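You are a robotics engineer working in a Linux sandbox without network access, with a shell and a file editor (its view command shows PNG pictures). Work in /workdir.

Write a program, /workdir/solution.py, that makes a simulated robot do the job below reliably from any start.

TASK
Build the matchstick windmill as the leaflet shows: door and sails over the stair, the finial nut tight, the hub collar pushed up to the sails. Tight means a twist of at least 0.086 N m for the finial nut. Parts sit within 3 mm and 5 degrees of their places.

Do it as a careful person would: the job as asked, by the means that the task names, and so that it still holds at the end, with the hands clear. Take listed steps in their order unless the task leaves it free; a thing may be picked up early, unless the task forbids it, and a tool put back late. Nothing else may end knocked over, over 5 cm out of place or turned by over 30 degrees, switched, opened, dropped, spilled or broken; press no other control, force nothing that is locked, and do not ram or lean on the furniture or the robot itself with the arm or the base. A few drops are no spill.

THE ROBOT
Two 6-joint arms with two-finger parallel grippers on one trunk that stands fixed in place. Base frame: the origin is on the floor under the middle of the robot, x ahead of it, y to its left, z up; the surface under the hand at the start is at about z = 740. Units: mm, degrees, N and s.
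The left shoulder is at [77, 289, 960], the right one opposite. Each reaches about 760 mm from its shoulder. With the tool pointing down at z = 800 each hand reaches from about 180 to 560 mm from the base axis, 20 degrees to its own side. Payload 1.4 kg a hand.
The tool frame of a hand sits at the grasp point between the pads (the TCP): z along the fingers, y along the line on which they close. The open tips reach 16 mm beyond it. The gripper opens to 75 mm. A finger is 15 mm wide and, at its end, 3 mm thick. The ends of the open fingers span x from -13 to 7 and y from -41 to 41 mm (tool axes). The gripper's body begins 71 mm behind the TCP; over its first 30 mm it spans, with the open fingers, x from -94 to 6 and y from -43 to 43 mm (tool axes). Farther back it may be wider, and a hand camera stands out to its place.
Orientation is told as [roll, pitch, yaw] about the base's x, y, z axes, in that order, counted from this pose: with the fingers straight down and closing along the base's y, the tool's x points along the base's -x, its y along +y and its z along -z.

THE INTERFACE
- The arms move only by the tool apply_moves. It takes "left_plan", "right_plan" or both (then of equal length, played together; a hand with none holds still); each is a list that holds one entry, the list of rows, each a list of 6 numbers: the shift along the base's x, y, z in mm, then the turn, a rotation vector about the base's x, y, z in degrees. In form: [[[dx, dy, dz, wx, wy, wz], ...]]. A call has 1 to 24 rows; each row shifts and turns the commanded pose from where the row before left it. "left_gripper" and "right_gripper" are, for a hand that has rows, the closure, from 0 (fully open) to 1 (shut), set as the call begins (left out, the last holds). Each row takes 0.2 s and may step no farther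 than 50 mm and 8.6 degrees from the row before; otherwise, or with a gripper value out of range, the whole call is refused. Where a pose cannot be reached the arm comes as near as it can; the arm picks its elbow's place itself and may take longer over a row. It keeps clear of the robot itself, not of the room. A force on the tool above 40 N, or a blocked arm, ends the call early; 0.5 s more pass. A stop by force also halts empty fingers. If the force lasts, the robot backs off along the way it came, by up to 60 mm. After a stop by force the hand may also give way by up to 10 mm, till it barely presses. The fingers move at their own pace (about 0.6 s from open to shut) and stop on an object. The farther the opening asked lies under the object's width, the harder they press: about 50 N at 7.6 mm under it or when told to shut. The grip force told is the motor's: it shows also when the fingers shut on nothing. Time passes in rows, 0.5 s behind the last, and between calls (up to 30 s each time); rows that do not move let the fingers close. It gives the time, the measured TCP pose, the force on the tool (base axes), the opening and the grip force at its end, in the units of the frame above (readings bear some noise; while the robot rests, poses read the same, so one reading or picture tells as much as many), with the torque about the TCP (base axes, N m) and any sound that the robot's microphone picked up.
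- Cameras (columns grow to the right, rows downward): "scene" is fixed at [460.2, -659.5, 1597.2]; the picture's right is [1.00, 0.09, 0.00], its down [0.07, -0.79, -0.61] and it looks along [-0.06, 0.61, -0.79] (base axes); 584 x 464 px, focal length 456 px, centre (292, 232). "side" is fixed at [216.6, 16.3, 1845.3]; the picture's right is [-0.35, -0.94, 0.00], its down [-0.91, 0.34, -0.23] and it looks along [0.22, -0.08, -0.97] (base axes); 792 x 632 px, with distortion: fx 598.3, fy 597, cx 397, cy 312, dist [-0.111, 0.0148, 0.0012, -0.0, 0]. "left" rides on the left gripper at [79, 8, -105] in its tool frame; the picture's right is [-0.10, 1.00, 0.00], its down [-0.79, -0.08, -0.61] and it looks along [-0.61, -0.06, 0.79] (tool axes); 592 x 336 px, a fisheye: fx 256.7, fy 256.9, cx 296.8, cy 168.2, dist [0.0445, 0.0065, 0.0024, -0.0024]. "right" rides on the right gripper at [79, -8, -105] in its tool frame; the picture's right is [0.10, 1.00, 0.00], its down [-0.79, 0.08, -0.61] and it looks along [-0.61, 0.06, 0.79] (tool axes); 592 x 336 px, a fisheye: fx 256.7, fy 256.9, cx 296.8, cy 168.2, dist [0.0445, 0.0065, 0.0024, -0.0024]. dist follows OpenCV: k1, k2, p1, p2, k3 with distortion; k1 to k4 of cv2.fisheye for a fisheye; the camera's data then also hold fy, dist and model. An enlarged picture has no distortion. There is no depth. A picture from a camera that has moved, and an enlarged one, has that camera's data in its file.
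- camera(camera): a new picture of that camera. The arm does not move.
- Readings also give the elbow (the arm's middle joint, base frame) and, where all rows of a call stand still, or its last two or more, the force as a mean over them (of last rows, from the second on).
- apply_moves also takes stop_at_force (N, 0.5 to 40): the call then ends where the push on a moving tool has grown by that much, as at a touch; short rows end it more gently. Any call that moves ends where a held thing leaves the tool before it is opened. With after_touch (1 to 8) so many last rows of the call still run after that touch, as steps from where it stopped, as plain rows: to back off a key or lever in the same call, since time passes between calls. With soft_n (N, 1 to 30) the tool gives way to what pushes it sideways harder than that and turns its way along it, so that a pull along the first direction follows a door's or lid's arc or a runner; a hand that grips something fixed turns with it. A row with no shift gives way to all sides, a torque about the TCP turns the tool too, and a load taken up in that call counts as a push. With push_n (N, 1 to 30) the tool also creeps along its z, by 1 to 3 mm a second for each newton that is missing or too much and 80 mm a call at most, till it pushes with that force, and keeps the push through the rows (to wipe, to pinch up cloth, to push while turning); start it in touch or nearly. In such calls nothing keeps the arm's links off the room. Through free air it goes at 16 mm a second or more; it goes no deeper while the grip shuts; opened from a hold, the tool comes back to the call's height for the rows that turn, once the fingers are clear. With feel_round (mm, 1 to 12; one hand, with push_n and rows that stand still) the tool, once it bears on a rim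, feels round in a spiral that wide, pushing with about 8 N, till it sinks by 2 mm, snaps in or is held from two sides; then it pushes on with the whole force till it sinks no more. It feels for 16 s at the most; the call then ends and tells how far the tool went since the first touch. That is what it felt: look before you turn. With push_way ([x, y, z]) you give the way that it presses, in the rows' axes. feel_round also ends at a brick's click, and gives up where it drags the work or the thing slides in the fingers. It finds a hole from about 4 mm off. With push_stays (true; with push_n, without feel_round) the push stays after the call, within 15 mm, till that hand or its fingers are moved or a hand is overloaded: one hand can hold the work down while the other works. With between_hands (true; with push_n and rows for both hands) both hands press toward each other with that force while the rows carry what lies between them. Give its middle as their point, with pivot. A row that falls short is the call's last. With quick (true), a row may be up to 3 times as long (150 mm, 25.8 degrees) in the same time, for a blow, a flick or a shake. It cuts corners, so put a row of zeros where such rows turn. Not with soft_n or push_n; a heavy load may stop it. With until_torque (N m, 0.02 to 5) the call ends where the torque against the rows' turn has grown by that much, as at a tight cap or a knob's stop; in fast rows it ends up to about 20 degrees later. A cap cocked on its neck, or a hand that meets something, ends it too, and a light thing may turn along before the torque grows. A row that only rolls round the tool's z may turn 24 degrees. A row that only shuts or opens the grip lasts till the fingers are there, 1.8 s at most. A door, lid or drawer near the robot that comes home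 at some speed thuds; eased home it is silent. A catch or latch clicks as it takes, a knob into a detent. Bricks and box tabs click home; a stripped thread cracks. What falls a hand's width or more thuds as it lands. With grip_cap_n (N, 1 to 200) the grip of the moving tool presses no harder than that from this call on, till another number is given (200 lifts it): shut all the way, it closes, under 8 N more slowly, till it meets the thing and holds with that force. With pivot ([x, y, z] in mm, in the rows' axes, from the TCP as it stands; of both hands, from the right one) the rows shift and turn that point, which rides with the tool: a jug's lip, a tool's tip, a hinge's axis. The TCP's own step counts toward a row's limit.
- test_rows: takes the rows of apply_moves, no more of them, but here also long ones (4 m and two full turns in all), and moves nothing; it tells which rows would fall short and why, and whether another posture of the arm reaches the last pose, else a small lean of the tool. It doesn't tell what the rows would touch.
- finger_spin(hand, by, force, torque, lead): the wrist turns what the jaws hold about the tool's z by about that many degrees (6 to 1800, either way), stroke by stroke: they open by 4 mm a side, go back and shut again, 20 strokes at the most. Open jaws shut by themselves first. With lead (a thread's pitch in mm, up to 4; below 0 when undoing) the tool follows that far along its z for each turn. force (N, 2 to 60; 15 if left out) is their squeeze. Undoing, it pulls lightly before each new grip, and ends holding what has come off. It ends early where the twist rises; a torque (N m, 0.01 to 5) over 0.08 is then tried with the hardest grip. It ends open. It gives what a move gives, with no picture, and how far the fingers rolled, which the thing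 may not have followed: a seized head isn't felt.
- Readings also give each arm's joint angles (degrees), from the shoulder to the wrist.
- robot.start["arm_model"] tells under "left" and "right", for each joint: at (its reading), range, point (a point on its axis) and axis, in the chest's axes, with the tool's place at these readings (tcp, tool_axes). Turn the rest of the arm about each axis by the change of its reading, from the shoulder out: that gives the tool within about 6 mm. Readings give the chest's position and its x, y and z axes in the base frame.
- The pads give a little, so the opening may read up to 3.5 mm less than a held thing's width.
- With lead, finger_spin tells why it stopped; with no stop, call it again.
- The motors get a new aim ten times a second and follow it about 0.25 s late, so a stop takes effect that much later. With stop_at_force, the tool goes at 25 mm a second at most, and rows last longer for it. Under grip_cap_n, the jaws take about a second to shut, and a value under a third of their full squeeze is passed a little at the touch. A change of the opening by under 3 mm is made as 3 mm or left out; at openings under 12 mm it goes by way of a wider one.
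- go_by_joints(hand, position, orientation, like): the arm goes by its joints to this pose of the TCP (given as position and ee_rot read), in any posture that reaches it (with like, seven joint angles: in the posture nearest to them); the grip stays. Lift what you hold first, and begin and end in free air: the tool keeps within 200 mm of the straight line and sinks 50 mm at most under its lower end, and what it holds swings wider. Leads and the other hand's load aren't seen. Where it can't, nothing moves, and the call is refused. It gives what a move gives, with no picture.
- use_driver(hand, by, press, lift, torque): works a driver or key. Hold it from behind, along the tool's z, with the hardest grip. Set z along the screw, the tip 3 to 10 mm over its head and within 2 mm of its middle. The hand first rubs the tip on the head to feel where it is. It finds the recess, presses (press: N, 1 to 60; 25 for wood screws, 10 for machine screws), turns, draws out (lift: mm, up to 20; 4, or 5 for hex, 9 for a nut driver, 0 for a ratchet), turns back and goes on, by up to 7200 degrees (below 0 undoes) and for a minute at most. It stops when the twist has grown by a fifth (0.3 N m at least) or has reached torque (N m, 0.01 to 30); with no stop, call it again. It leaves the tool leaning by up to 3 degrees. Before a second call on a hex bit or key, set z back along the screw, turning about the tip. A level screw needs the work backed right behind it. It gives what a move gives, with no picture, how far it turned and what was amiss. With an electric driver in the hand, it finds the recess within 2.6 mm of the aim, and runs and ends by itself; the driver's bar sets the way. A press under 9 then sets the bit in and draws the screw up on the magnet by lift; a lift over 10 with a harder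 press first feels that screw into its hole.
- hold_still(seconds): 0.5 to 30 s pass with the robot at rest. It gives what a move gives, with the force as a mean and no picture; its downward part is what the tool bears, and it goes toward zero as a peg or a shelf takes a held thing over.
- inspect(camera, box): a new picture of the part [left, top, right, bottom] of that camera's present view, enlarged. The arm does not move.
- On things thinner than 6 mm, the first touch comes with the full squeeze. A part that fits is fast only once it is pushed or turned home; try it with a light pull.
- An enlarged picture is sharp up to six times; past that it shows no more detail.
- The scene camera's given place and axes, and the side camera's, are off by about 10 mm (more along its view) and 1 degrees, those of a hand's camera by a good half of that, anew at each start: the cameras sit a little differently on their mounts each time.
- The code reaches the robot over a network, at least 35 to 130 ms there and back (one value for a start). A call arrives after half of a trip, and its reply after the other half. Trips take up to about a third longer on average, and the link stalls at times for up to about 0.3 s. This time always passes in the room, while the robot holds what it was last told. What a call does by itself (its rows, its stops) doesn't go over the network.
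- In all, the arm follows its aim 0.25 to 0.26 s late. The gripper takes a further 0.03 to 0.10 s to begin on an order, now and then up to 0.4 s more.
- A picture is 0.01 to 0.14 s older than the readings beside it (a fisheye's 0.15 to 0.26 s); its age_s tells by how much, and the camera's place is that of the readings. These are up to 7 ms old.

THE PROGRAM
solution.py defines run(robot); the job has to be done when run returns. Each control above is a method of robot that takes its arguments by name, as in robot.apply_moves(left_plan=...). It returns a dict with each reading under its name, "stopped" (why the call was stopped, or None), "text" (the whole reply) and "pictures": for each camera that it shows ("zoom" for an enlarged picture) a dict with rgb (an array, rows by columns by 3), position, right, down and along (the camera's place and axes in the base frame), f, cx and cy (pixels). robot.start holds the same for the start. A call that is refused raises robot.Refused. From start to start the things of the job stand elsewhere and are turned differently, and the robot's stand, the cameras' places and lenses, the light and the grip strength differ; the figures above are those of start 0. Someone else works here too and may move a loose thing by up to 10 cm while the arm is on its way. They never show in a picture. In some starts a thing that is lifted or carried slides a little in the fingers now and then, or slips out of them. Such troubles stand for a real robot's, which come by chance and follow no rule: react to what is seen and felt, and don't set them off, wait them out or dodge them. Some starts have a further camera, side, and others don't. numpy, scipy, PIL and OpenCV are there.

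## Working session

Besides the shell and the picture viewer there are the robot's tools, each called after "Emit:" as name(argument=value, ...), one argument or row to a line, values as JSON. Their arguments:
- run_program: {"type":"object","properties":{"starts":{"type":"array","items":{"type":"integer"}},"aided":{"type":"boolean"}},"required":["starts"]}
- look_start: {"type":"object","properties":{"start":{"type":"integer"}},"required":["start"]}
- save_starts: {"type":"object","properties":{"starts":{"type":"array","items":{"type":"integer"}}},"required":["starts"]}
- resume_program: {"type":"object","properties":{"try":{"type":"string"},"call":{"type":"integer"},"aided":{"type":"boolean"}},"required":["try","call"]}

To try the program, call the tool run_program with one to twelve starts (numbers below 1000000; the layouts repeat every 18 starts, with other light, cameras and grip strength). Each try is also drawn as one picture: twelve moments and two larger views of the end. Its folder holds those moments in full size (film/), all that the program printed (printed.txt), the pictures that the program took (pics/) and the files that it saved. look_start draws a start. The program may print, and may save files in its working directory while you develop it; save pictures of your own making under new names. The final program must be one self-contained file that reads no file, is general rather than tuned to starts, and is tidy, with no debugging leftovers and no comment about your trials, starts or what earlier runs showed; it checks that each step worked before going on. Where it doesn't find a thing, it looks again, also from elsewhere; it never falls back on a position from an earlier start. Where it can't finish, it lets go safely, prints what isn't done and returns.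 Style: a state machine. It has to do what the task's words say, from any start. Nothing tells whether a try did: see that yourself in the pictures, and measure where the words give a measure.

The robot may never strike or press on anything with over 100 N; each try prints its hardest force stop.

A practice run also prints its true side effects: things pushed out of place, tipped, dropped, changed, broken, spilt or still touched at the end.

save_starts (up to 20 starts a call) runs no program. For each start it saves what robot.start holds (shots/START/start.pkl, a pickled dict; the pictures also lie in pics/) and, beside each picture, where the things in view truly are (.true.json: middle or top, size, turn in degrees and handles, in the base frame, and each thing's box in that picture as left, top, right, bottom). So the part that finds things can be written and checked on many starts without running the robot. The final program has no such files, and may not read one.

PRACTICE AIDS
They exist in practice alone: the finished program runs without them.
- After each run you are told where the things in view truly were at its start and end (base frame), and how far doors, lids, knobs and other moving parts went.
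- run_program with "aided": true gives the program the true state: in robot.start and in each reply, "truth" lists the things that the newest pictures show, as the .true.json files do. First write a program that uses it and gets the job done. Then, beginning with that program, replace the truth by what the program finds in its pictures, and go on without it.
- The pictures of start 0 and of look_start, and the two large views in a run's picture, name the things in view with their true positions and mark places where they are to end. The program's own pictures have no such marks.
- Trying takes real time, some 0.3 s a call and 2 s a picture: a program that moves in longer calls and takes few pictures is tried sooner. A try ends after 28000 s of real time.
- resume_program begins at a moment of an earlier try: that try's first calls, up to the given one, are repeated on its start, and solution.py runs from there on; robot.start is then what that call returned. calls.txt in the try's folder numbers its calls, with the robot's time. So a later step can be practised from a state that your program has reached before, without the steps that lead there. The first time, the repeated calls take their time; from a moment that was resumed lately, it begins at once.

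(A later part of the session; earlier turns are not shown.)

```bash
cd /workdir; cat src/j_plan.py
```

```text
from i_parts import *

# ----------------------------------------------------------------------------
# Planning: with which hand and grasp a part gets to its seat, if need be by way of the mat
# ----------------------------------------------------------------------------

BACK_OFF = 42.0         # how far along the fingers a hand stands off before and after a grasp
REGRASP_COST = 14.0
NEIGHBOURHOOD = 60.0    # how near another part has to be to hinder a grasp
HANDY_DISTANCE = 400.0  # how far ahead of the robot a part is easiest to take


class Move:
    """One carry of a part: the hand, the grasp, its opening at both ends, and the part's pose there."""

    def __init__(self, part, hand, grasp, openings, source, target, final):
        self.part, self.hand, self.grasp = part, hand, grasp
        self.source, self.target, self.final = source, target, final
        self.pick_opening, self.leave_opening = openings


class Place:
    """A pose at which a part may be taken or left, the motions made there, and how much less it is liked."""

    def __init__(self, at, motions=(shift(LIFT / 2 * Z), shift(LIFT * Z)), cost=0.0, seat=False, askew=False,
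                 grasps=True):
        self.pose, self.motions, self.cost = at, np.array(motions), cost
        self.seat, self.askew, self.grasps = seat, askew, grasps


class Planner:
    """Weighs every grasp of a part, by either hand, at the places where it may be taken or left."""

    def __init__(self, scene, part, unheeded=(), grasps=None):
        self.scene, self.part, self.unheeded = scene, part, [part, *unheeded]
        self.holder = next((hand for hand in scene.hands if hand.load), None)
        self.grasps = list(grasps or part.grasps)
        if self.holder:
            load = self.holder.load
            self.grasps.append(Grasp(inv(load.pose), load.grasp.width, 0, load.grasp.openings))
        self.tools = np.array([grasp.tool for grasp in self.grasps])
        self.costs = np.array([grasp.cost for grasp in self.grasps], float)
        self.checked, self.cost, self.legs = {}, np.inf, []

    def reach_costs(self, place):
        """By hand and grasp, the cost of the arm's posture at the part, in the motions, and backed off."""
        tools = place.pose @ self.tools
        usable = np.flatnonzero((tools[:, 2, 2] < 0.45) & place.grasps)
        tools, costs = tools[usable], np.full((2, len(tools)), np.inf)
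        if not len(usable):
            return costs
        ends = np.stack([tools, tools @ shift(0, 0, -BACK_OFF)] + [motion @ tools for motion in place.motions[1:]])
        joints = np.stack([hand.model.joints(ends, rounds=0) for hand in self.scene.hands], -3)
        least, stretch = slack(joints).min(0), np.maximum(90 - joints[0, ..., 2] / DEG, 0)
        flatness = np.maximum(np.arccos(np.clip(-tools[:, 2, 2], -1, 1)) / DEG - 45, 0)
        cost = (np.maximum(20 - least, 0) / 7) ** 2 + (flatness / 25) ** 2 + (stretch / (12 if place.seat else 20)) ** 2
        for h, hand in enumerate(self.scene.hands):
            free = np.flatnonzero(least[h] > 5)
            free = free[body_room(hand.side, joints[:, h, free]).min(0) > 2] if len(free) else free
            costs[h, usable[free]] = cost[h, free] + place.cost
        return costs

    def room(self, hand, grasp, place):
        """The cost of what stands round a grasp, and the opening to come or go with."""
        tool, best = place.pose @ grasp.tool, (np.inf, None)
        needed = -1.0 if self.holder and grasp is self.grasps[-1] else 1.2
        options = dict(without=self.unheeded, enough=8, brush=5, flare=0.06 * place.seat)
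        ways = np.array([tool @ shift(0, 0, -back) for back in (0, 12, 26, BACK_OFF)])
        shut = self.scene.room(hand, np.array([tool, *(place.motions @ tool)]), grasp.width, **options).min()
        for opening in grasp.openings if shut > needed else ():
            least = min(shut, self.scene.room(hand, ways, opening, **options).min())
            if place.askew:
                balls = gripper_balls(opening)
                least = min(least, clearance(apply(ways, balls[:, :3]), balls[:, 3], [self.part], 8).min())
            cost = (8 - least) ** 2 / 10 + (16 - min(opening - grasp.width, 16)) / 4
            if least > needed and cost < best[0]:
                best = cost, opening
            if least > min(4, shut - 0.1) or least < -6:
                break
        return best

    def sources(self):
        """The part's pose, and those into which the closing fingers would turn it."""
        part = self.part
        lift = part.lift(part.pose)[:3, 3]
        places = [Place(part.pose, (shift(lift / 2), shift(lift)))]
        if part.pose[2, 3] < MAT_HEIGHT + 30 and not part.in_holder and not part.is_at_seat(part.pose):
            widths = np.array([grasp.width for grasp in self.grasps])
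            places += [Place(about(part.centre, turn(Z, angle * DEG)) @ part.pose, cost=abs(angle) / 2.5, askew=True,
                             grasps=(widths < 20) | (abs(angle) < 15)) for angle in (-20, -10, 10, 20)]
            thin = widths < 8
            hinge = np.cross(Z, (part.pose @ self.tools[thin.argmax()])[:3, 1])
            places += [Place(about(part.centre, turn(unit(hinge), angle * DEG)) @ part.pose, cost=abs(angle) / 1.5,
                             askew=True, grasps=thin) for angle in (-12, 12) if thin.any() and norm(hinge) > 0.9]
        return places

    def goals(self):
        part = self.part
        goal = part.goal(part.halt)
        motions = [part.goal(share * (part.depth + HOVER)) @ inv(goal) for share in (0.5, 1)]
        if part.twist:
            motions += [about(goal[:3, 3], turn(Z, share * part.twist)) for share in (0.5, 1)]
        return [Place(goal @ s, motions, seat=True) for s in part.symmetries]

    def free_points(self):
        """Points on the mat with room for the part, spread over the board and thickest where both hands reach."""
        part, board = self.part, self.scene.board
        half = BOARD_SIZE / 2 - min(part.shape.radius, 45) - 8
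        points = apply(board.pose, [(x, y, 0) for x in np.linspace(-half[0], half[0], 9)
                                    for y in np.linspace(-half[1], half[1], 31)])
        column = points[:, None] + np.outer([5, 25, 50], Z)
        room = clearance(column, np.zeros(3), self.scene.obstacles([part]), 130) - part.shape.radius
        wanted, chosen = self.scene.next_part(), []
        if wanted is not part and wanted.pose is not None:
            room = np.minimum(room, norm(points - wanted.centre) - wanted.shape.radius - part.shape.radius - NEIGHBOURHOOD)
        for k in np.argsort(norm((points[:, :2] - [HANDY_DISTANCE, 0]) / [10, 16]) - np.minimum(room, 30)):
            if room[k] > 6 and all(norm(points[k] - other) > 60 + abs(other[1]) / 8 for other in chosen):
                chosen.append(points[k])
        return chosen[:13]

    def clear_of_floor(self, rest):
        """By grasp, whether the hand keeps off a plane on which the part rests."""
        tools, lowest = rest @ self.tools, np.zeros(len(self.tools))
        openings = np.array([grasp.openings[-1] for grasp in self.grasps])
        for opening in set(openings):
            balls, own = gripper_balls(opening), openings == opening
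            lowest[own] = (apply(tools[own], balls[:, :3])[..., 2] - balls[:, 3]).min(1)
        return lowest > -3.5

    def spots(self, usable):
        """Places where the part could be left on the mat for another grasp, if it comes by a usable one."""
        part, points, spots = self.part, self.free_points(), []
        for rest, tilt in part.rests:
            sides = {tuple((rest @ s)[2, :3].round(2) + 0): rest @ s for s in part.symmetries}
            sides = sorted(((side, self.clear_of_floor(side)) for side in sides.values()),
                           key=lambda option: -(option[1] & usable).sum())
            for k, (side, clear) in enumerate(sides[:2] if tilt > part.least_tilt else ()):
                if k == 0 or (clear & usable).any():
                    spots += [Place(pose(turn(Z, yaw * DEG), point) @ side, grasps=clear,
                                    cost=(max(20 - tilt / DEG, 0) / 6) ** 2)
                              for point in points for yaw in range(0, 360, 30)]
        return spots

    def to_seat(self):
        """The first move of the cheapest way to the seat."""
        return self.plan([Place(None)] if self.holder else self.sources(), self.goals(), 3)

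    def to_mat(self):
        """The move that takes the part to a free place on the mat."""
        usable = (np.arange(len(self.tools)) == len(self.part.grasps)) | (self.holder is None)
        return self.plan([Place(None)] if self.holder else self.sources(), self.spots(usable), 0)

    def cost_of(self, way):
        with contextlib.suppress(NoWay):
            way(self)
        return self.cost

    def hindrance(self):
        """A loose part nearby that is worth moving aside before this one is taken, or None."""
        scene, part = self.scene, self.part
        near = [other for other in scene.parts if other is not part and not other.built and other.pose is not None
                and norm(other.centre - part.centre) < part.shape.radius + other.shape.radius + NEIGHBOURHOOD]
        best, least = None, self.cost_of(Planner.to_seat) - REGRASP_COST if near else 0
        for other in near:
            cost = Planner(scene, part, [other]).cost_of(Planner.to_seat) if least > 4 else np.inf
            if cost < least:
                cost += Planner(scene, other).cost_of(Planner.to_mat) / 2
            if cost < least:
                best, least = other, cost
        return best

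    def in_place(self, motions):
        """A grasp by which the part can be given some motions where it is."""
        place = Place(self.part.pose, motions)
        return self.plan([place], [place], 0)

    def plan(self, sources, goals, regrasps):
        hands, places = self.scene.hands, sources + goals
        table = np.array([np.full((2, len(self.tools)), np.inf) if place.pose is None else self.reach_costs(place)
                          for place in places])
        if self.holder:
            table[0, hands.index(self.holder), -1] = 0
            self.checked[0, hands.index(self.holder), len(self.tools) - 1] = None
        for hand, grasp in self.part.shunned:
            alike = norm(gaps(self.tools, grasp.tool[None]) * [1, 1, 1, 40, 40, 40]) < 12
            table[:, hands.index(hand), alike] += 3

        def check(k, h, g):
            """Adds the cost of the room round a grasp, once; tells whether that was new."""
            if (k, h, g) in self.checked:
                return False
            cost, self.checked[k, h, g] = self.room(hands[h], self.grasps[g], places[k])
            table[k, h, g] += cost
            return cost > 0

        for allowed in sorted({0, regrasps}):
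            if allowed:
                for k, h, g in zip(*np.nonzero(np.isfinite(table[:1]))):
                    check(k, h, g)
                spots = self.spots(np.isfinite(table[0]).any(0))
                table, places = np.array([*table, *map(self.reach_costs, spots)]), places + spots
            while True:
                self.cost, self.legs = self.cheapest(table, len(sources), len(sources + goals), allowed)
                if not any([check(k, h, g) for ends, h, g in self.legs for k in ends]):
                    break
            if self.cost < REGRASP_COST + 6:
                break
        if not self.legs:
            raise NoWay(f"no hand can take the {self.part.name} to its place")
        (first, last), h, g = self.legs[0]
        return Move(self.part, hands[h], self.grasps[g], (self.checked[first, h, g], self.checked[last, h, g]),
                    places[first].pose, places[last].pose, places[last].seat)

    def cheapest(self, table, goals, spots, regrasps):
        """The least cost from a source to a goal, and the carries: their two places, hand and grasp.

        The table's rows are sources, from goals on goals, and from spots on spots.
        """
        flat = table.reshape(len(table), -1)
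        live = np.flatnonzero(np.isfinite(flat[goals:]).any(0))
        flat, own = flat[:, live], np.tile(self.costs, table.shape[1])[live]
        onward = np.full(len(table), np.inf)
        onward[goals:spots], stages = 0, []
        for _ in range(regrasps + 1 if len(live) else 0):
            ends = (flat + onward[:, None]).argmin(0)
            totals = flat + (flat[ends, np.arange(len(ends))] + onward[ends] + own)
            stages.append((ends, totals.argmin(1)))
            onward[spots:] = totals[spots:].min(1) + REGRASP_COST
        if not stages or not np.isfinite(totals[:goals].min()):
            return np.inf, []
        legs, place = [], totals[:goals].min(1).argmin()
        for ends, choices in stages[::-1]:
            choice = choices[place]
            legs.append(((place, ends[choice]), *divmod(live[choice], len(self.costs))))
            place = ends[choice]
            if place < spots:
                break
        return totals[:goals].min(), legs
```

```bash
cd /workdir; cat src/l_work.py
```

```text
from k_find import *

# ----------------------------------------------------------------------------
# Handling: taking a part, setting it down, and joining it to the mill
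# ----------------------------------------------------------------------------

GRIP_FORCE = 25.0
BLOCKED = 7.0           # how far the fingers may miss a grasp without something being in their way
SEATED = 0.9            # how far a part may fall short of its seat
# How far, between two looks, the ground may move, the tower's top, a part on it (upright or level) and a held part.
GROUND_PLAY, TOWER_PLAY = spread([0.5, 0.5, 0.1], [0.1, 0.1, 0.5]), spread([1, 1, 0.4], [1, 1, 2])
SEAT_PLAY = {False: spread(0.3, [0.7, 0.7, 1.5]), True: spread([1.5, 0.6, 0.6], 1.5)}
GRIP_PLAY = spread([1, 0.25, 1], [0.7, 2, 0.7])


class Fitter:
    """Takes parts and puts them together."""

    def __init__(self, scene, finder):
        self.scene, self.finder = scene, finder

    def reach_in(self, hand, tool):
        """Goes from the stand-off to a grasp: first into line, then along the fingers."""
        near = tool @ shift(0, 0, -20)
        nearer = tool @ shift(0, 0, -4)
        hand.follow(hand.joints_along(np.vstack([straight(hand.tool, near, 6), straight(near, nearer, 4),
                                                 straight(nearer, tool, 1.1)])))
        if 2.5 < norm(gap(hand.tool, tool)[:3]) < BLOCKED:
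            hand.glide(tool, 2)

    def close_on(self, hand, part, width, force=GRIP_FORCE):
        hand.squeeze(force)
        note('closed', hand.opening, width)  #dev
        if not max(width - 4.5, 0.8) < hand.opening < width + 1.2:
            raise Trouble(f"the fingers have not closed on the {part.name} as they should")

    def grip(self, part, move, tool):
        """Goes in from the stand-off and closes the fingers on a part."""
        hand = move.hand
        self.reach_in(hand, tool)
        missed = gap(np.eye(4), inv(hand.tool) @ tool)
        note('missed', missed)  #dev
        if norm(missed[:3]) > BLOCKED:
            hand.back_off(BACK_OFF - norm(missed[:3]))
            raise Trouble(f"something keeps the fingers from the {part.name}")
        self.close_on(hand, part, move.grasp.width)
        hand.load = Load(part, move.grasp, small_motion(missed * [1, 0, 1, 0, 1, 0]) @ inv(move.grasp.tool))
        part.holder, part.sighting, part.in_holder, part.handled = None, None, False, True

    def take(self, part, move):
        """Grips a part and lifts it."""
        scene, hand = self.scene, move.hand
        skew = inv(part.pose) @ move.source
        scene.park(scene.other(hand))
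        scene.travel(hand, move.source @ move.grasp.tool @ shift(0, 0, -BACK_OFF), move.pick_opening)
        self.finder.confirm(hand, part)
        self.grip(part, move, part.pose @ skew @ move.grasp.tool)
        hand.glide(part.lift(part.pose) @ hand.tool)
        part.pose = hand.tool @ hand.load.pose
        self.check_load(hand)

    def come_to_seat(self, part, move):
        """Stands off a part that is on its way to its seat, with the other camera watching."""
        scene, hand = self.scene, move.hand
        scene.park(scene.other(hand))
        scene.travel(hand, part.pose @ move.grasp.tool @ shift(0, 0, -BACK_OFF), move.pick_opening)
        points = apply(np.array([part.goal(), part.pose]), part.skin.samples[:10]).reshape(-1, 3)
        scene.watch(scene.other(hand), points, [part, part.parent], [part.goal() @ move.grasp.tool])
        if self.check_seat(part, hand) is None:
            raise Missing(part)

    def check_load(self, hand):
        """Refines how a part sits in the hand, if the hand's own camera shows it well enough."""
        part = hand.load.part
        centre = apply(hand.tool @ hand.load.pose, part.shape.centre)
        with contextlib.suppress(Unseen):
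            self.finder.sight_load(hand, [self.scene.look(hand, centre, part.shape.radius + 25)])

    def let_go(self, hand, opening):
        hand.grip(opening)
        hand.load = None
        hand.back_off(BACK_OFF)

    def set_down(self, move):
        """Leaves the held part on the mat."""
        hand, part = move.hand, move.hand.load.part
        self.scene.travel(hand, shift(LIFT * Z) @ move.target @ inv(hand.load.pose))
        self.check_load(hand)
        hand.glide(shift(8 * Z) @ move.target @ inv(hand.load.pose))
        hand.glide(shift(-1.5 * Z) @ move.target @ inv(hand.load.pose), 3)
        part.pose = self.finder.settle(part, (hand.tool @ hand.load.pose)[None])[0][0]
        self.let_go(hand, move.leave_opening)
        with contextlib.suppress(Elsewhere, Missing):
            self.finder.confirm(hand, part)

    def get_clear(self, hand):
        """Takes a hand away from what it touches; it keeps a part unless that is caught on its seat."""
        hand.reset()
        if hand.load and hand.opening < max(hand.load.grasp.width - 6, 0.8):
            hand.load.part.pose = hand.tool @ hand.load.pose
            hand.load.part.forget()
            hand.load = None
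        if hand.load and not hand.load.part.is_caught():
            part, at = hand.load.part, hand.tool @ hand.load.pose
            if part.is_at_seat(at) or apply(at, part.shape.corners)[:, 2].min() < MAT_HEIGHT + 20:
                hand.glide(part.lift(at) @ hand.tool, 3)
            return
        if hand.reply[f"{hand.name}_grasp_force"] > 3:
            hand.grip(hand.opening + 12)
        hand.load = None
        backs = np.array([0, 12, 24, 36])
        rooms = self.scene.room(hand, hand.tool @ shift(np.outer(-backs, Z)), enough=12)
        if rooms.argmax():
            hand.back_off(backs[rooms.argmax()])

    # Joining

    def views_of_joint(self, hand, part, at=None, strained=False):
        at = hand.tool @ hand.load.pose if at is None else at
        middle = (apply(at, part.shape.centre) + apply(part.goal(), part.mouth)) / 2
        radius = max(part.shape.radius + 25, 55)
        return [self.scene.look(hand, middle, radius, strained), self.scene.look(self.scene.other(hand), middle, radius)]

    def disturbances(self, part, pushed):
        """The ways in which the tower may have given way, likeliest first, each with a handicap."""
        scene, height = self.scene, part.parent.centre[2]
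        yield np.eye(4), 0
        for share in (0.5, 1) if part.level and pushed > 2 else ():
            yield scene.lean(share * pushed * part.way, height), 0.01
        for angle in (-6, 6, -12, 12, -18) if part.parent is not scene.ground else ():
            yield scene.twist(angle * DEG), 0.1

    def guess_joint(self, part, at, motion, view, reach, hand):
        """Guesses, by body, at a part, its parent, what else is on that, and the hand that holds it."""
        parent = part.parent
        play = (GROUND_PLAY if parent is self.scene.ground else TOWER_PLAY) * (reach / 2.5) ** 2
        guesses = {parent: Guess(parent.shape, motion @ parent.pose, play)}
        for other in self.scene.built_on(parent):
            guesses[other] = Guess(other.shape, motion @ other.pose, SEAT_PLAY[other.level], guesses[parent])
        if hand:
            guesses[hand] = Guess(hand.gripper().shape, view.tool, spread(0.25, 0.1), view)
            guesses[part] = Guess(part.shape, at, oriented(GRIP_PLAY, view.tool), guesses[hand])
        else:
            guesses[part] = Guess(part.shape, motion @ at, spread(1.5, 3), guesses[parent])
        return guesses

    def share_of_mill(self, part, fits):
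        """How well a part's parent, and what is on that, are seen."""
        own = [fits[body] for body in [part.parent, *self.scene.built_on(part.parent)]]
        return np.average([fit.share for fit in own], weights=[fit.expected + 1e-6 for fit in own])

    def fit_joint(self, part, at, views, reach, hand=None, pushed=0.0):
        """Fits a part together with the mill, however that has given way, and moves the views to match."""
        scene, tries = self.scene, []
        for motion, handicap in self.disturbances(part, pushed):
            if tries and max(tries)[0] > (0.55 if handicap > 0.05 else 0.8):
                break
            own = [copy.copy(view) for view in views]
            guesses = self.guess_joint(part, at, motion, own[0], reach, hand)
            below = [Body(body.shape, motion @ body.pose) if body in scene.parts and body.built else body
                     for body in scene.standing(guesses)]
            fits = dict(zip(guesses, fit_together(list(guesses.values()), own, below, reach)))
            tries.append((self.share_of_mill(part, fits) - handicap, len(tries), fits, own))
        *_, fits, own = max(tries)
        views[:] = own
        note('joint', part, at, fits, views)  #dev
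        return fits

    def take_over(self, part, fits, strained=False):
        """Notes the fitted poses. Under strain the mill gives way a little, so the parent's pose at rest is kept."""
        if not strained:
            self.scene.move(part.parent, fits[part.parent].pose)
        back = part.parent.pose @ inv(fits[part.parent].pose)
        for other in self.scene.built_on(part.parent):
            if fits[other].share > 0.4:
                self.scene.move(other, back @ fits[other].pose)
        self.scene.move(part, back @ fits[part].pose)

    def fit_held(self, hand, views, reaches, pushed):
        """Fits a held part at its joint, searching farther if need be; gives the fits and the views that go with them."""
        part, tries = hand.load.part, []
        for reach in reaches:
            own = list(views)
            fits = self.fit_joint(part, own[0].tool @ hand.load.centred(), own, reach, hand, pushed)
            shares = fits[part].share, self.share_of_mill(part, fits), fits[hand].share
            tries.append((sum(shares), reach, fits, own))
            if min(shares[:2]) > 0.53:
                break
        return max(tries)[2:]

    def measure(self, hand, strained=False, thorough=False):
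        """Finds the held part and the mill from both cameras; tells by how much the mill has given way."""
        part, views = hand.load.part, self.views_of_joint(hand, hand.load.part, strained=strained)
        pushed = part.miss(part.pose)[0] - part.miss(views[0].tool @ hand.load.pose)[0] if strained else 0
        fits, views = self.fit_held(hand, views, (4 if strained or thorough else 2.5, 8), pushed)
        if thorough or fits[part].share < (0.3 if strained and part.level else 0.5):
            self.finder.sight_load(hand, [copy.copy(view) for view in views], thorough)
            fits, views = self.fit_held(hand, views, (2.5,), pushed)
        if fits[part].share < (0.3 if strained else 0.42) or self.share_of_mill(part, fits) < 0.42:
            raise Unseen(f"the {part.name} and its seat are not seen well")
        if fits[part].share > 0.5 or not strained:
            hand.load.pose = inv(views[0].tool) @ fits[part].pose
        if not strained:
            self.scene.adopt([hand, self.scene.other(hand)], views)
        given = norm(gap(part.parent.pose, fits[part.parent].pose)[:3])
        self.take_over(part, fits, strained)
        note('measured', part, strained)  #dev
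        return given

    def hold_at(self, hand, short):
        """The tool's pose that holds the part so far short of its seat."""
        return hand.load.part.goal(short) @ inv(hand.load.pose)

    def present(self, move):
        """Brings the held part before its seat and the other camera to watch, and checks how it is held."""
        scene, hand, part = self.scene, move.hand, move.hand.load.part
        meant = hand.load.pose = hand.load.pose @ inv(move.target) @ part.goal(part.halt)
        scene.park(scene.other(hand))
        scene.travel(hand, self.hold_at(hand, part.depth + HOVER))
        points = apply(np.array([part.goal(0), part.goal(part.depth + 4)]), part.skin.samples[:10])
        ends = [about(part.goal()[:3, 3], turn(Z, angle)) @ self.hold_at(hand, part.halt)
                for angle in sorted({0, part.twist / 2, part.twist}, key=abs)]
        scene.watch(scene.other(hand), points.reshape(-1, 3), [part.parent], ends + [ends[-1] @ shift(0, 0, -BACK_OFF)])
        self.measure(hand, thorough=True)
        return meant

    def enter(self, hand, scatter):
        """Aims the held part's mouth, give or take a scatter, at the tight place; tells whether it has found it."""
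        part = hand.load.part
        for hover in (4.5, 7, 9):
            hand.glide(part.skew() @ self.hold_at(hand, part.depth + hover), 3)
            if part.entered(hand.tool @ hand.load.pose) < part.gate - part.depth - 2:
                break
        self.measure(hand)
        gate = part.skew() @ part.goal(part.gate - (0.7 if part.level else 0.3))
        way = (part.skew() @ part.parent.pose)[:3, :3] @ part.way
        aside = np.cross(way, self.finder.random.normal(size=3)) * scatter
        hand.peck(apply(hand.load.pose, part.mouth), apply(gate, part.mouth) + aside, way, 4.5)
        note('peck', part.entered(hand.tool @ hand.load.pose), hand.force)  #dev
        if not part.level and 0 < part.entered(hand.tool @ hand.load.pose) < 3.5:
            hand.glide(self.hold_at(hand, part.gate - 6), 2)
        if part.entered(hand.tool @ hand.load.pose) < (-1 if part.level else 1):
            return False
        self.measure(hand, strained=True)
        note('entered', part.entered(part.pose), part.astray(part.pose))  #dev
        return part.entered(part.pose) > 1.5 or part.level and part.astray(part.pose) < 1.25

    def steering(self, part, rise):
        """The motion that lifts the front of the head by some degrees and turns it toward its place."""
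        head, engaged = part.parent, part.entered(part.pose) > 3
        yaw = np.clip(gap(head.pose, head.place())[5], -3 * DEG, 3 * DEG) * engaged
        return self.scene.twist(yaw) @ about(apply(head.pose, 25 * X), turn(Y, rise * DEG))

    def press_down(self, hand):
        """Lowers the held part until it is at its seat or goes no farther; tells whether it would stay on."""
        part, stalls = hand.load.part, 0
        short = part.miss(part.pose)[0]
        while short > SEATED + 0.6 * stalls and stalls < 3:
            hand.glide(self.hold_at(hand, -1.5 - 1.5 * stalls), 3)
            self.measure(hand, strained=True)
            before, short = short, part.miss(part.pose)[0]
            note('push', short, hand.force)  #dev
            stalls += before - short < 2
        return part.is_caught()

    def slide_on(self, hand):
        """Slides the held part along, step by step, as far as it goes easily; tells whether it would stay on."""
        part, stalls, given = hand.load.part, 0, 0
        short = part.miss(part.pose)[0]
        while short - part.halt > SEATED + 0.6 * stalls and stalls < (2 if part.is_caught() else 4):
            entered = part.entered(part.pose)
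            if stalls and entered < 0.3:
                return False
            steering = self.steering(part, part.rise + (0, -1.2, 1, 0)[stalls])
            if given > 3.5:
                hand.glide(steering @ self.hold_at(hand, short - 1), 2)
            aim = self.hold_at(hand, max(short - np.clip(entered + 4, 5.5, 9), part.halt - 0.5 - stalls))
            hand.glide(steering @ (part.skew() if entered < 3 else np.eye(4)) @ aim, 3)
            try:
                given = self.measure(hand, strained=True)
            except Unseen:
                part.pose = hand.tool @ hand.load.pose
                return entered > 2 and part.is_caught()
            before, short = short, part.miss(part.pose)[0]
            note('push', short, given, hand.force)  #dev
            stalls += before - short < 1.5
        if given > 3.5 and part.is_caught():
            hand.glide(self.steering(part, part.rise) @ self.hold_at(hand, short - 1.5), 2)
            with contextlib.suppress(Unseen):
                self.measure(hand, strained=True)
        return part.is_caught()

    def nudge(self, part, move):
        """Pushes a level part home with the finger tips. As it is not held, it finds its own way."""
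        hand, tool = move.hand, move.grasp.tool
        self.reach_in(hand, part.pose @ tool)
        for beyond in (2, 2.5, 3, 4, 4):
            touch = part.pose @ shift(PUSH_GAP * part.way) @ tool
            way = gap(touch, self.steering(part, part.rise) @ part.goal(-PUSH_GAP - beyond) @ tool)
            hand.glide(touch, 2)
            hand.glide(moved(touch, way * min(1, 10 / norm(way[:3]))), 2)
            hand.glide(shift(-(PUSH_GAP + 3) * part.way) @ hand.tool, 1.5)
            part.pose = part.goal(max(part.miss(part.pose)[0] - 10, 0))
            short = self.check_seat(part, hand)
            if short is None or short < SEATED:
                break
            hand.glide(part.pose @ tool, 3)
        hand.back_off(BACK_OFF)

    def check_seat(self, part, hand):
        """Finds from both cameras how far a part that is not held falls short of its seat; None if it is not there."""
        expected = np.clip(0 if part.pose is None else part.miss(part.pose)[0], 0, part.depth)
        views, part.built = self.views_of_joint(hand, part, part.goal(expected)), False
        fits = self.fit_joint(part, part.goal(expected), views, 3)
        if self.share_of_mill(part, fits) > 0.42 and fits[part].share < 0.7:
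            self.take_over(part, fits)
            tries = [fit_shape(part.shape, part.goal(short), spread(1.5, 3), views, self.scene.standing([part]), 3)
                     for short in np.arange(0, part.depth + 2, 4)]
            best = max(tries, key=lambda fit: fit.share)
            if best.share > fits[part].share + 0.05:
                fits = self.fit_joint(part, best.pose, views, 2)
        if min(fits[part].share, self.share_of_mill(part, fits)) < 0.42 or fits[part].count < 15:
            part.forget()
            return None
        self.scene.adopt([hand, self.scene.other(hand)], views)
        self.take_over(part, fits)
        note('seat', part, *part.miss(part.pose))  #dev
        return part.miss(part.pose)[0]

    def face_seat(self, part):
        """Puts both cameras where they see a part's seat from different sides."""
        scene, points = self.scene, apply(part.goal(), part.skin.samples[:16])
        first, second = self.finder.random.permutation(scene.hands)
        scene.park(second)
        scene.face(first, points, [part], (230, 290, 360), self.finder.random.uniform(30, 70) * DEG)
        scene.watch(second, points, [part])
```

```bash
cd /workdir; cat src/k_find.py; cat src/d_kit.py | sed -n 1,116p
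```

```text
from j_plan import *

# ----------------------------------------------------------------------------
# Finding loose parts: guess poses from the colours, then fit them to the edges
# ----------------------------------------------------------------------------

LEVEL = spread([3, 3, 0.3], [0.3, 0.3, 6])
LEANING = spread(3, 8)
# The middles of the patches, on a hand's own side of the board, in which it looks the table over.
PATCHES = [(110, 85), (-110, 85), (-110, 255), (110, 255), (110, 425), (-110, 425)]


class Missing(Trouble):
    """A part is not where it was thought to be."""

    def __init__(self, part):
        super().__init__(f"the {part.name} is not where it was")
        part.forget()


class Elsewhere(Trouble):
    """A part is seen, but lies otherwise than was thought."""


class Unseen(Trouble):
    """The pictures do not show a part well enough."""


class Evidence:
    """For each pixel of a view, how much likelier it shows each material than the empty table."""

    def __init__(self, view, board, known, backdrop):
        self.view = view
        rgb = view.plain(view.target)
        costs = costs_of(cv2.GaussianBlur(rgb, (0, 0), 1.0)[::2, ::2])
        empty = np.minimum(costs[..., [MAT, TABLE, BLACK]].min(2), 3)
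        uv = 2.0 * np.stack(np.indices(empty.shape)[::-1], -1).reshape(-1, 2)
        rim = (view.cast(uv, [board])[1] == RIM).reshape(empty.shape).astype(np.uint8)
        rim = cv2.dilate(rim, np.ones((3, 3))) > 0
        empty[rim] = np.minimum(empty[rim], costs[rim][:, [RIM, BEECH, WOOD]].min(1))
        self.odds = np.clip(empty[..., None] - costs[..., :BEECH], -2.5, 2.5).astype(np.float16)
        self.odds[..., STEEL:] = np.maximum(self.odds[..., STEEL:], -1) + 0.3
        least = costs[..., :STEEL].min(2, keepdims=True)
        self.colours = ((costs[..., :STEEL] < least + 0.5) & (least < empty[..., None] - 1)
                        & ~view.covered(backdrop)[::2, ::2, None])
        self.free = np.ones(empty.shape, bool)
        self.cover(view.screens + list(known))

    def cover(self, bodies):
        mask = cv2.dilate(self.view.covered(bodies).astype(np.uint8), np.ones((7, 7)))
        self.free = self.free & (mask[::2, ::2] == 0)

    def look_up(self, uv, materials):
        """The odds of materials at pixels, and whether the pixels tell anything."""
        u, v = np.moveaxis(np.clip(uv / 2 + 0.5, 0, np.array(self.free.shape[::-1]) - 1).astype(int), -1, 0)
        return self.odds[v, u, materials], self.view.shows(uv, 0) & self.free[v, u]

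    def nearness(self, depth):
        """How much larger an area at some depth shows than at the view's target."""
        return np.clip(self.view.local(self.view.target)[2] / depth, 0.7, 1.4) ** 2

    def weigh(self, skin, poses):
        """For a stack of poses, roughly: the odds summed over the part's area, and the share of it in view."""
        view, out = self.view, np.zeros((2, len(poses)))
        near = np.flatnonzero(view.shows(view.project(poses[:, :3, 3]), -90) & (view.local(poses[:, :3, 3])[:, 2] > 30))
        if len(near):
            local = (inv(view.pose) @ poses[near]).astype(np.float32)
            ways = ((local[:, None, :3, 3] @ local[:, :3, :3])[:, 0] @ skin.WAYS.T).argmax(1)
            points = apply(local, skin.points[ways])
            odds, seen = self.look_up(points[..., :2] / points[..., 2:] * view.f + view.middle, skin.materials[ways])
            areas = skin.areas[ways] * self.nearness(points[..., 2].mean(1))
            out[:, near] = (seen * odds).mean(1, dtype=float) * areas, seen.mean(1)
        return out

    def weigh_closely(self, body):
        """The odds summed over the area that a body covers, and that area, in square mm."""
        view, step = self.view, max(0.6, body.shape.radius / 50)
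        scale = view.f / max(view.local(body.centre)[2], 30)
        corners = np.clip(view.project(apply(body.pose, body.shape.corners)), 0, view.size)
        uv = np.stack(np.meshgrid(*(np.arange(low, high, step * scale) for low, high in
                                    zip(corners.min(0), corners.max(0)))), -1).reshape(-1, 2)
        materials = view.cast(uv, [body])[1]
        odds, seen = self.look_up(uv[materials != OTHER], materials[materials != OTHER])
        return np.array([odds[seen].sum(dtype=float), seen.sum()]) * step ** 2 * self.nearness(view.f / scale)


class Sighting:
    """A part fitted to some views, and how well the colours and the edges bear that out."""

    def __init__(self, part, at, doubt, evidence, others, reach, start=None):
        fit = fit_shape(part.shape, at, doubt, [e.view for e in evidence], others, reach, start)
        odds, area = sum(e.weigh_closely(Body(part.shape, fit.pose)) for e in evidence)
        self.pose, self.doubt, self.share = fit.pose, fit.doubt, fit.share
        self.evidence, self.colour = [copy.copy(e) for e in evidence], odds / (area + 1)
        self.merit = odds / 100 + 0.1 * fit.count * (2 - 1 / max(fit.share, 0.05))
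        self.good = self.share > 0.45 and self.colour > 0.2 and fit.count > 12
        self.sharp = self.share > (0.58 if self.colour > -0.8 else 0.7) and fit.count > 30
        self.lead = np.inf

    def sights(self):
        return np.array([unit(self.pose[:3, 3] - e.view.pose[:3, 3]) for e in self.evidence])


class Finder:
    """Finds where the loose parts lie."""

    def __init__(self, scene):
        self.scene, self.random = scene, np.random.default_rng(0)

    def evidence(self, view, part=None):
        scene = self.scene
        known = scene.bodies([scene.board, part]) + scene.presumed([part])
        return Evidence(view, scene.board, known, [scene.surroundings])

    def floor(self, points):
        """The height of the table, the board, the cleats or the ground under some points."""
        local = points[..., :2] - self.scene.board.pose[:2, 3]
        on_board = (np.abs(local) < BOARD_SIZE / 2).all(-1)
        beyond = np.abs(local - GROUND_ON_BOARD[:2, 3]) - GROUND_SIZE[:2] / 2
        on_cleat = (beyond.max(-1) < 10) & (beyond.min(-1) < -10)
        return MAT_HEIGHT + BOARD_THICKNESS * (on_board - 1.0) + np.where(beyond.max(-1) < 0, GROUND_SIZE[2], 8 * on_cleat)

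    def settle(self, part, poses):
        """Lets poses down onto what lies under them, and tells where that is flat; there the part lies level."""
        outline = np.vstack([part.shape.corners, part.skin.samples[:60]])
        flat = np.ptp(self.floor(apply(poses, outline)), axis=1) == 0
        up = (poses[:, :3, :3] @ part.ups[(poses[:, 2, :3] @ part.ups.T).argmax(1)][..., None])[..., 0]
        tilt = np.arccos(np.clip(up[:, 2], -1, 1))
        poses = part.turned(poses, unit(np.cross(up, Z)) * (tilt * (flat | (tilt < 4 * DEG)))[:, None])
        points = apply(poses, outline)
        poses[:, 2, 3] += (self.floor(points) - points[..., 2]).max(1)
        return poses, flat

    def traces(self, part, evidence):
        """The lines of sight, as eyes and rays, to pixels of the part's most telling colour."""
        eyes, rays, board = [], [], self.scene.board.pose[:3, 3]
        for e in evidence:
            mask = e.free & e.colours[..., part.colour]
            uv = 2.0 * np.argwhere(cv2.erode(mask.astype(np.uint8), np.ones((2, 2))))[:, ::-1]
            uv = uv[(np.abs(e.view.on_plane(uv, MAT_HEIGHT) - board)[:, :2] < BOARD_SIZE / 2 + [130, 200]).all(1)]
            rays.append(e.view.rays(uv))
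            eyes.append(np.tile(e.view.pose[:3, 3], (len(uv), 1)))
        return np.vstack(eyes), np.vstack(rays)

    def guesses(self, part, eyes, rays):
        """For each line of sight, a chance pose in which it would meet that colour on the part."""
        random, count, board = self.random, len(rays), self.scene.board.pose[:3, 3]
        spots = meet_level(eyes, rays, MAT_HEIGHT + 10)
        rests = np.array([rest for rest, _ in part.rests])
        rests = rests[np.maximum(random.integers(-len(rests) // 3, len(rests), count), 0)]
        poses = pose(turn(Z, random.uniform(0, 2 * np.pi, count)), spots) @ rests
        beyond = np.abs(spots - board)[:, :2] - BOARD_SIZE / 2
        outward = np.eye(3)[beyond.argmax(1)] * np.sign(spots - board)
        tilt = random.uniform(-25, 40, count).clip(0) * DEG * (np.abs(beyond.max(1)) < part.shape.radius + 10)
        poses = part.turned(poses, np.cross(Z, outward) * tilt[:, None])
        own = random.choice(part.skin.samples[part.skin.sample_materials == part.colour], count)
        for _ in range(2):
            points = apply(self.settle(part, poses)[0], own[:, None])[:, 0]
            poses[:, :3, 3] += meet_level(eyes, rays, points[:, 2:]) - points
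        return self.settle(part, poses)[0]

    def scores(self, part, evidence, poses):
        odds, shown = sum(e.weigh(part.skin, poses) for e in evidence)
        inside = self.scene.surroundings.shape.distance(poses[:, :3, 3] - self.scene.board.pose[:3, 3]) < -8
        return np.where(inside, -np.inf, odds / np.maximum(shown, 1))

    def likeliest(self, part, evidence, poses):
        """Improves guesses by the colours alone, and gives the best few that are turned unlike."""
        for width in (1, 0.7, 0.5, 0.35, 0.25, 0.15, 0):
            scores, best = self.scores(part, evidence, poses), []
            for k in np.argsort(-scores)[:300]:
                if len(best) < 7 and all(part.apart(poses[k], poses[b])[1] > 30 for b in best):
                    best.append(k)
            if width:
                steps = self.random.normal(size=(len(best) * 40, 6)) * width
                steps *= self.random.uniform(0.2, 1.2, (len(steps), 1))
                steps *= np.r_[[0.2 * part.shape.radius] * 3, 10 * DEG, 10 * DEG, 20 * DEG]
                tries = shift(steps[:, :3]) @ part.turned(np.repeat(poses[best], 40, 0), steps[:, 3:])
                poses = np.vstack([poses[best], self.settle(part, tries)[0]])
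        return [poses[k] for k in best if scores[k] > 0.7 * scores[best[0]] > 0][:4]

    def shown(self, part, at, evidence):
        return np.array([e.weigh(part.skin, at[None])[1, 0] for e in evidence])

    def showing(self, part, at, evidence):
        """The few views that show most of a part at a pose."""
        shown = self.shown(part, at, evidence)
        return [evidence[k] for k in np.argsort(-shown)[:5] if shown[k] > 0.3]

    def sight_resting(self, part, at, evidence):
        poses, flat = self.settle(part, at[None])
        return Sighting(part, poses[0], LEVEL if flat[0] else LEANING, evidence, self.scene.bodies([part]), 4)

    def best_of(self, part, sightings):
        """The best of some sightings, with its lead over those that are turned otherwise."""
        best = max(sightings, key=lambda s: s.merit)
        best.lead = min([best.merit - s.merit for s in sightings if part.apart(s.pose, best.pose)[1] > 20], default=np.inf)
        return best

    def sight_leaning(self, part, at, evidence):
        return Sighting(part, at, LEANING, evidence, self.scene.bodies([part]), 4)

    def propped(self, part, sighting):
        """A sighting in which the part leans on something unknown, if that fits clearly better."""
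        best, hinges = sighting, 9 * DEG * turn(Z, np.arange(6) * 60 * DEG)[:, 0]
        while best.share < 0.75:
            poses = np.vstack([best.pose[None], part.turned(np.array([best.pose] * len(hinges)), hinges)])
            lowest = apply(poses, part.shape.corners)[..., 2].min(1)
            poses[:, 2, 3] += lowest[0] - lowest
            better = max((self.sight_leaning(part, at, best.evidence) for at in poses), key=lambda s: s.merit)
            if better.merit < best.merit or better.share < best.share + 0.06:
                break
            best = better
        return best if best.share > max(0.55, sighting.share + 0.15) else sighting

    def rivals(self, part, sighting):
        """The sightings of the ways to lie that look much like this one."""
        poses, level = [sighting.pose @ turned for turned in part.lookalikes], part.tilt(sighting.pose) < 2 * DEG
        sight, steepest = self.sight_resting if level else self.sight_leaning, max(part.tilt(sighting.pose), 14 * DEG)
        return [sight(part, at, sighting.evidence) for at in poses if part.tilt(at) < steepest + 4 * DEG]

    def identify(self, part, evidence, near=None):
        """The best sighting of a part in some views, if need be only near a point; None if it is not there."""
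        eyes, rays = self.traces(part, evidence)
        if near is not None:
            close = norm(np.cross(near - eyes, rays)) < part.shape.radius + 10
            eyes, rays = eyes[close], rays[close]
        spots = meet_level(eyes, rays, MAT_HEIGHT + 10)
        for _ in range(5):
            if len(rays) < 12:
                break
            _, cell, crowd = np.unique(spots[:, :2] // 30, axis=0, return_inverse=True, return_counts=True)
            chance = 1 / (crowd[cell.ravel()] + 40.0)
            picked = self.random.choice(len(rays), 700, p=chance / chance.sum())
            poses = self.guesses(part, eyes[picked], rays[picked])
            close = norm(spots - spots[picked[self.scores(part, evidence, poses).argmax()]]) < max(part.shape.radius, 30)
            picked = self.random.choice(np.flatnonzero(close), 600)
            poses = self.likeliest(part, evidence, self.guesses(part, eyes[picked], rays[picked]))
            if poses and (showing := self.showing(part, poses[0], evidence)):
                found = [self.sight_resting(part, at, showing) for at in poses]
                best = self.best_of(part, found)
                if best.colour > 0.6 and (part.handled or near is not None):
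                    best = self.propped(part, best)
                    found = [best] + [s for s in found if part.apart(s.pose, best.pose)[1] > 20]
                if best.share > 0.35:
                    best = self.best_of(part, found + self.rivals(part, best))
                if best.good:
                    return best
            eyes, rays, spots = eyes[~close], rays[~close], spots[~close]
        return None

    def record(self, part, sighting):
        part.pose, part.sighting = sighting.pose, sighting
        part.in_holder = part.holder is not None and part.apart(part.pose, self.scene.board.pose @ part.holder)[0] < 4
        note('seen', part, sighting)  #dev

    def record_all(self, views, wanted=None):
        """Notes every part that is not yet known and shows in some views, the showiest first."""
        evidence = [self.evidence(view, wanted) for view in views]
        order = [part for part in self.scene.parts if part.holder is None or part is wanted]
        for part in 2 * sorted(order, key=lambda part: -part.showiness):
            if part.pose is None and (sighting := self.identify(part, evidence)):
                self.record(part, sighting)
                for e in evidence:
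                    e.cover([part])

    def look_in_holder(self, part):
        """Looks from both sides whether a part stands in its holder."""
        scene, evidence = self.scene, []
        held = Body(part.shape, scene.board.pose @ part.holder)
        hand = scene.hands[int(held.centre[1] < 150)]
        scene.park(scene.other(hand))
        for swing in np.radians([45, -35] + self.random.uniform(-10, 10, 2)):
            with contextlib.suppress(NoWay):
                view = scene.look_along(hand, held.centre, part.shape.radius + 30, turn(Z, swing) @ (0.75, 0, -0.66), 300)
                evidence.append(self.evidence(view, part))
                sighting = Sighting(part, held.pose, spread(1, 2), evidence, scene.bodies([part]), 3)
                note('holder', sighting.share, sighting.colour)  #dev
                if (sighting.good or sighting.sharp and sighting.colour > 0) and part.apart(sighting.pose, held.pose)[0] < 3:
                    self.record(part, sighting)

    def view_of_patch(self, hand, point, swing=0.0):
        self.scene.park(self.scene.other(hand))
        return self.scene.look_along(hand, point, 150, turn(Z, hand.bearing(point) + swing) @ (0.6, 0, -0.8))

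    def survey(self, swing=0.0):
        """Looks the whole table over."""
        views = []
        for hand, (x, y) in itertools.product(self.scene.hands, PATCHES):
            with contextlib.suppress(NoWay):
                views.append(self.view_of_patch(hand, apply(self.scene.board.pose, (x, y * hand.side, 0)), swing))
        self.record_all(views)

    def search(self, part):
        """Looks for a part round where it was last and then all over the table, from changing directions."""
        scene = self.scene
        if part.holder is not None:
            self.look_in_holder(part)
            part.last_place = (scene.board.pose @ part.holder)[:3, 3]
        points = apply(scene.board.pose, [(x, y * side, 0) for side in (1, -1) for x, y in PATCHES])
        if part.last_place is not None:
            points = np.vstack([(*part.last_place[:2], MAT_HEIGHT), points[np.argsort(norm(points - part.last_place))]])
        for swing in np.radians([0, 50, -50] + self.random.uniform(-10, 10, 3)):
            views = []
            for point in points:
                if part.pose is not None:
                    return
                with contextlib.suppress(NoWay):
                    views = views[-3:] + [self.view_of_patch(scene.hands[int(point[1] < 200 * swing)], point, swing)]
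                    self.record_all(views, part)
        if part.pose is None:
            raise Unseen(f"the {part.name} is not to be found")

    def is_clear(self, part):
        """Whether the views so far leave no doubt how a part lies."""
        sighting = part.sighting
        if sighting is None or part.in_holder:
            return True
        sights = sighting.sights()
        return (sighting.lead > 2 and self.shown(part, part.pose, sighting.evidence).max() > 0.7
                and (part.tilt(part.pose) < 2 * DEG or (sights @ sights.T).min() < np.cos(25 * DEG)))

    def view_from_elsewhere(self, part):
        """A close view of a part from a direction unlike those from which it has been seen."""
        scene, options = self.scene, []
        for hand in scene.hands:
            tools, sights = scene.viewpoints(hand, part.centre, (230, 300, 380))
            costs = (4 * (unit(sights) @ part.sighting.sights().T).max(1) + norm(sights) / 300
                     + 3 * (unit(sights)[:, 2] + 0.6) ** 2)
            options.append((np.sort(costs)[:8].mean() if len(costs) else np.inf, hand, tools, costs))
        for _, hand, tools, costs in sorted(options, key=lambda option: option[0]):
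            with contextlib.suppress(NoWay):
                scene.park(scene.other(hand))
                scene.go_to_best(hand, tools, costs, apply(part.pose, part.skin.samples[:12]), [part])
                return scene.look(hand, part.centre, part.shape.radius + 35)
        raise NoWay(f"no camera gets a view of the {part.name}")

    def examine(self, part):
        """Looks at a part from further directions until it is clear how it lies."""
        for _ in range(3):
            if not self.is_clear(part):
                new = self.evidence(self.view_from_elsewhere(part), part)
                stayed = new.weigh(part.skin, part.pose[None])[0, 0] > 0
                sighting = self.identify(part, [new] + part.sighting.evidence[:4 * stayed], part.centre)
                if sighting is None:
                    raise Missing(part)
                self.record(part, sighting)

    def confirm(self, hand, part):
        """Checks and refines a loose part's pose from where a hand is, if the camera has a view of it."""
        evidence = [self.evidence(self.scene.look(hand, part.centre, part.shape.radius + 25), part)]
        doubt = spread(1, 2) if part.in_holder else LEVEL / 3 if part.tilt(part.pose) < 2 * DEG else spread(1.5, 3)
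        sighting = Sighting(part, part.pose, doubt, evidence, self.scene.bodies([part]), 4)
        note('confirm', part, sighting)  #dev
        mm, degrees = part.apart(sighting.pose, part.pose)
        if self.shown(part, part.pose, evidence)[0] < 0.15:
            return
        shown = sighting.sharp or sighting.share > (0.35 if part.in_holder else 0.5) and sighting.colour > 0.2
        if shown and mm < 5 and degrees < 12:
            part.pose = sighting.pose
        elif sighting := self.identify(part, evidence):
            self.record(part, sighting)
            raise Elsewhere(f"the {part.name} lies otherwise than was thought")
        else:
            raise Missing(part)

    def sight_load(self, hand, views, thorough=False):
        """Finds how a part sits in a hand, also after it has slid or turned between the pads."""
        part, tool = hand.load.part, views[0].tool
        evidence, others = [self.evidence(view, part) for view in views], self.scene.bodies([part])
        doubt = oriented(spread([2.5, 0.5, 2.5], [1.2, 5, 1.2]), tool)

        def sight(at, slack=1):
            return Sighting(part, at, carried(doubt * slack, at[:3, 3] - tool[:3, 3]), evidence, others, 3)

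        def departure(poses):
            return norm(gaps(poses @ inv(hand.load.pose), tool[None]) * [1, 1, 1, 30, 30, 30]) / 4

        found = [sight(tool @ hand.load.pose)]
        if found[0].share < 0.6 or not found[0].good:
            slides = np.stack(np.meshgrid(range(-15, 16, 3), 0, range(-15, 22, 3)), -1).reshape(-1, 3)
            poses = (tool @ pose(turn(Y, np.arange(-48, 49, 6) * DEG)[:, None], slides)
                     @ hand.load.pose).reshape(-1, 4, 4)
            scores = sum(e.weigh(part.skin, poses)[0] for e in evidence) / 100 - departure(poses)
            for _ in range(4):
                best = poses[scores.argmax()]
                found.append(sight(best, 4))
                scores[norm(gaps(poses, best[None]) * [1, 1, 1, 30, 30, 30]) < 7] = -np.inf
        best = max(found, key=lambda s: s.merit - departure(s.pose[None])[0])
        if thorough:
            rival = max([sight(best.pose @ turned) for turned in part.lookalikes] + [best], key=lambda s: s.merit)
            best = rival if rival.merit > best.merit + 2 else best
        note('load', part, best, tool @ hand.load.pose, len(found))  #dev
        if not best.sharp and (best.share < 0.35 or best.colour < 0):
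            raise Unseen(f"the {part.name} is not seen in the hand")
        hand.load.pose = inv(tool) @ best.pose
from c_shapes import *

# ----------------------------------------------------------------------------
# The kit. Each part is described as it stands in the finished mill, whose front faces -x.
# ----------------------------------------------------------------------------

BOARD_SIZE, BOARD_THICKNESS = np.array([300.0, 840.0]), 12.0
GROUND_SIZE = np.array([136.0, 116.0, 12.0])


def peg(z, width=16.0, height=11.0, at=(0, 0)):
    return stack(4, [(z, width), (z + height - 1, width), (z + height, width - 2)], WOOD, at)


def socket(width=16.5, at=(0, 0)):
    return stack(4, [(-0.1, width), (1, width)], DARK, at)


def panel(low, high, width, zs, material, quarter=0):
    """A thin panel on a wall of a tier that tapers from width low to width high."""
    corners = [(-(low + (high - low) * z / 30) / 2 - depth, y, z)
               for y in (-width / 2, width / 2) for z in zs for depth in (0.1, -0.5)]
    return np.array(corners) @ turn(Z, quarter * 90 * DEG).T, material


def door_tier_solids():
    return [stack(8, [(0, 60), (30, 55)], BROWN), peg(30), socket(),
            panel(60, 55, 13.5, (11.3, 28.5), WHITE)]


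def tier_solids(low, band):
    high, between = low - 5, low - 5 * 21.7 / 30
    return [stack(8, [(0, low), (21.7, between)], WOOD), stack(8, [(21.7, between), (30, high)], band),
            peg(30), socket()] + [panel(low, high, 6.5, (7, 17), DARK, k) for k in range(4)]


def gallery_solids():
    return [stack(8, [(0, 84), (5, 84)], BROWN), stack(8, [(5, 49), (18, 49)], BROWN), peg(18), socket()]


def stair_solids():
    return [box((-16, 16), 24, (0, 4.2), WOOD), box((-8, 16), 24, (4.2, 8.6), WOOD),
            box((0, 16), 24, (8.6, 13), WOOD), socket(9.5, (8, 0))]


def head_solids():
    return [box((-30, 45), 40, (0, 26), WOOD), peg(26, 15, 8.6), socket(),
            stack(12, [(34.6, 5.5), (57.5, 5.5)], STEEL), box((26, 41), 5.3, (25, 26.1), DARK),
            box((-30.1, -29), 8.4, (11.2, 19.6), DARK)]


def roof_solids():
    return [stack(4, [(0, 44), (9, 44), (22, 18)], RED), box(6.5, 6.5, (21, 22.1), DARK), socket(15.5)]


def nut_solids():
    ball = [(18 + 5.2 * np.sin(a), 10.4 * np.cos(a)) for a in np.radians([-70, -35, 0, 30])]
    return [stack(20, [(0, 17.8), (12, 17.8)], BRASS), stack(12, ball + [(25.3, 1)], BRASS),
            stack(12, [(-0.1, 6), (1, 6)], DARK)]


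def vane_solids():
    outline = [(-7.5, 13), (8, 13), (26.5, 27), (26.5, 53), (-7.5, 39)]
    return [(np.array([(x, y, z) for x, z in outline for y in (-2.5, 2.5)], float), WOOD),
            box(15, 5, (0, 13), WOOD)]


def shaft_solids():
    return placed(LAID, [stack(4, [(-45.5, 6), (-44.5, 8), (18, 8), (19, 6)], WOOD),
                         stack(4, [(-16, 16), (0, 16)], BROWN)])


def sail_solids(colour):
    solids = [box(7, 23.5, 23.5, colour), box(7.2, 9.3, 9.3, DARK), box(5, 132, 4.3, colour)]
    for sign in (-1, 1):
        solids.append(box(2, (sign * 21.3, sign * 65.9), 23.6, WHITE))
        for y in np.linspace(22.4, 64.8, 5):
            solids.append(box(3.5, (sign * y - 1.2, sign * y + 1.2), 24, colour))
    return solids


def collar_solids():
    return placed(LAID, [stack(8, [(-6, 22), (6, 22)], GREEN)]) + [box(12.2, 8.4, 8.4, DARK)]


def ground_solids():
    solids = [box(*GROUND_SIZE[:2], (0, 12), GREEN), peg(12, at=(10, 0)), peg(12, 9, 7, at=(-30, 0))]
    for sign in (-1, 1):
        solids += [box((sign * 68.5, sign * 77.5), 82, (0, 8), BEECH),
                   box(96, (sign * 58.5, sign * 67.5), (0, 8), BEECH)]
    return solids


def board_solids():
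    """The board with its mat, and the table round it; the origin is the middle of the mat."""
    return [box(*BOARD_SIZE, (-0.1, 0), MAT), box(*BOARD_SIZE, (-BOARD_THICKNESS, -0.1), RIM),
            box(900, 2000, (-40, -BOARD_THICKNESS), TABLE)]


def holder_solids():
    """The blocks on the board in which the sails and the vane come."""
    return [box((-109.4, -90.6), (-293.7, -256.3), (0, 26), BEECH),
            box((46, 74.4), (-374.4, -355.6), (0, 13), BEECH),
            box((-25, -18.5), (-285, -265), (0, 11.6), BEECH),
            box((-11, -4.5), (-285, -265), (0, 11.6), BEECH)]


# A finger's sections in the tool's frame, from its tip back: z, least x, inner and outer face.
FINGER = [(16, -6.9, 0.05, 2.6), (-9.8, -27.7, 0.75, 7.0), (-45.8, -64.2, 3.8, 21.7), (-62, -64.2, 3.8, 21.7)]
PALM = box((-96, 8), 92, (-200, -58), BLACK)


def finger_solids(opening):
    return [(np.array([(x, sign * (opening / 2 + y), z) for z, back, inner, outer in pair
                       for x in (back, 6) for y in (inner, outer)]), BLACK)
            for pair in itertools.pairwise(FINGER) for sign in (-1, 1)]
```

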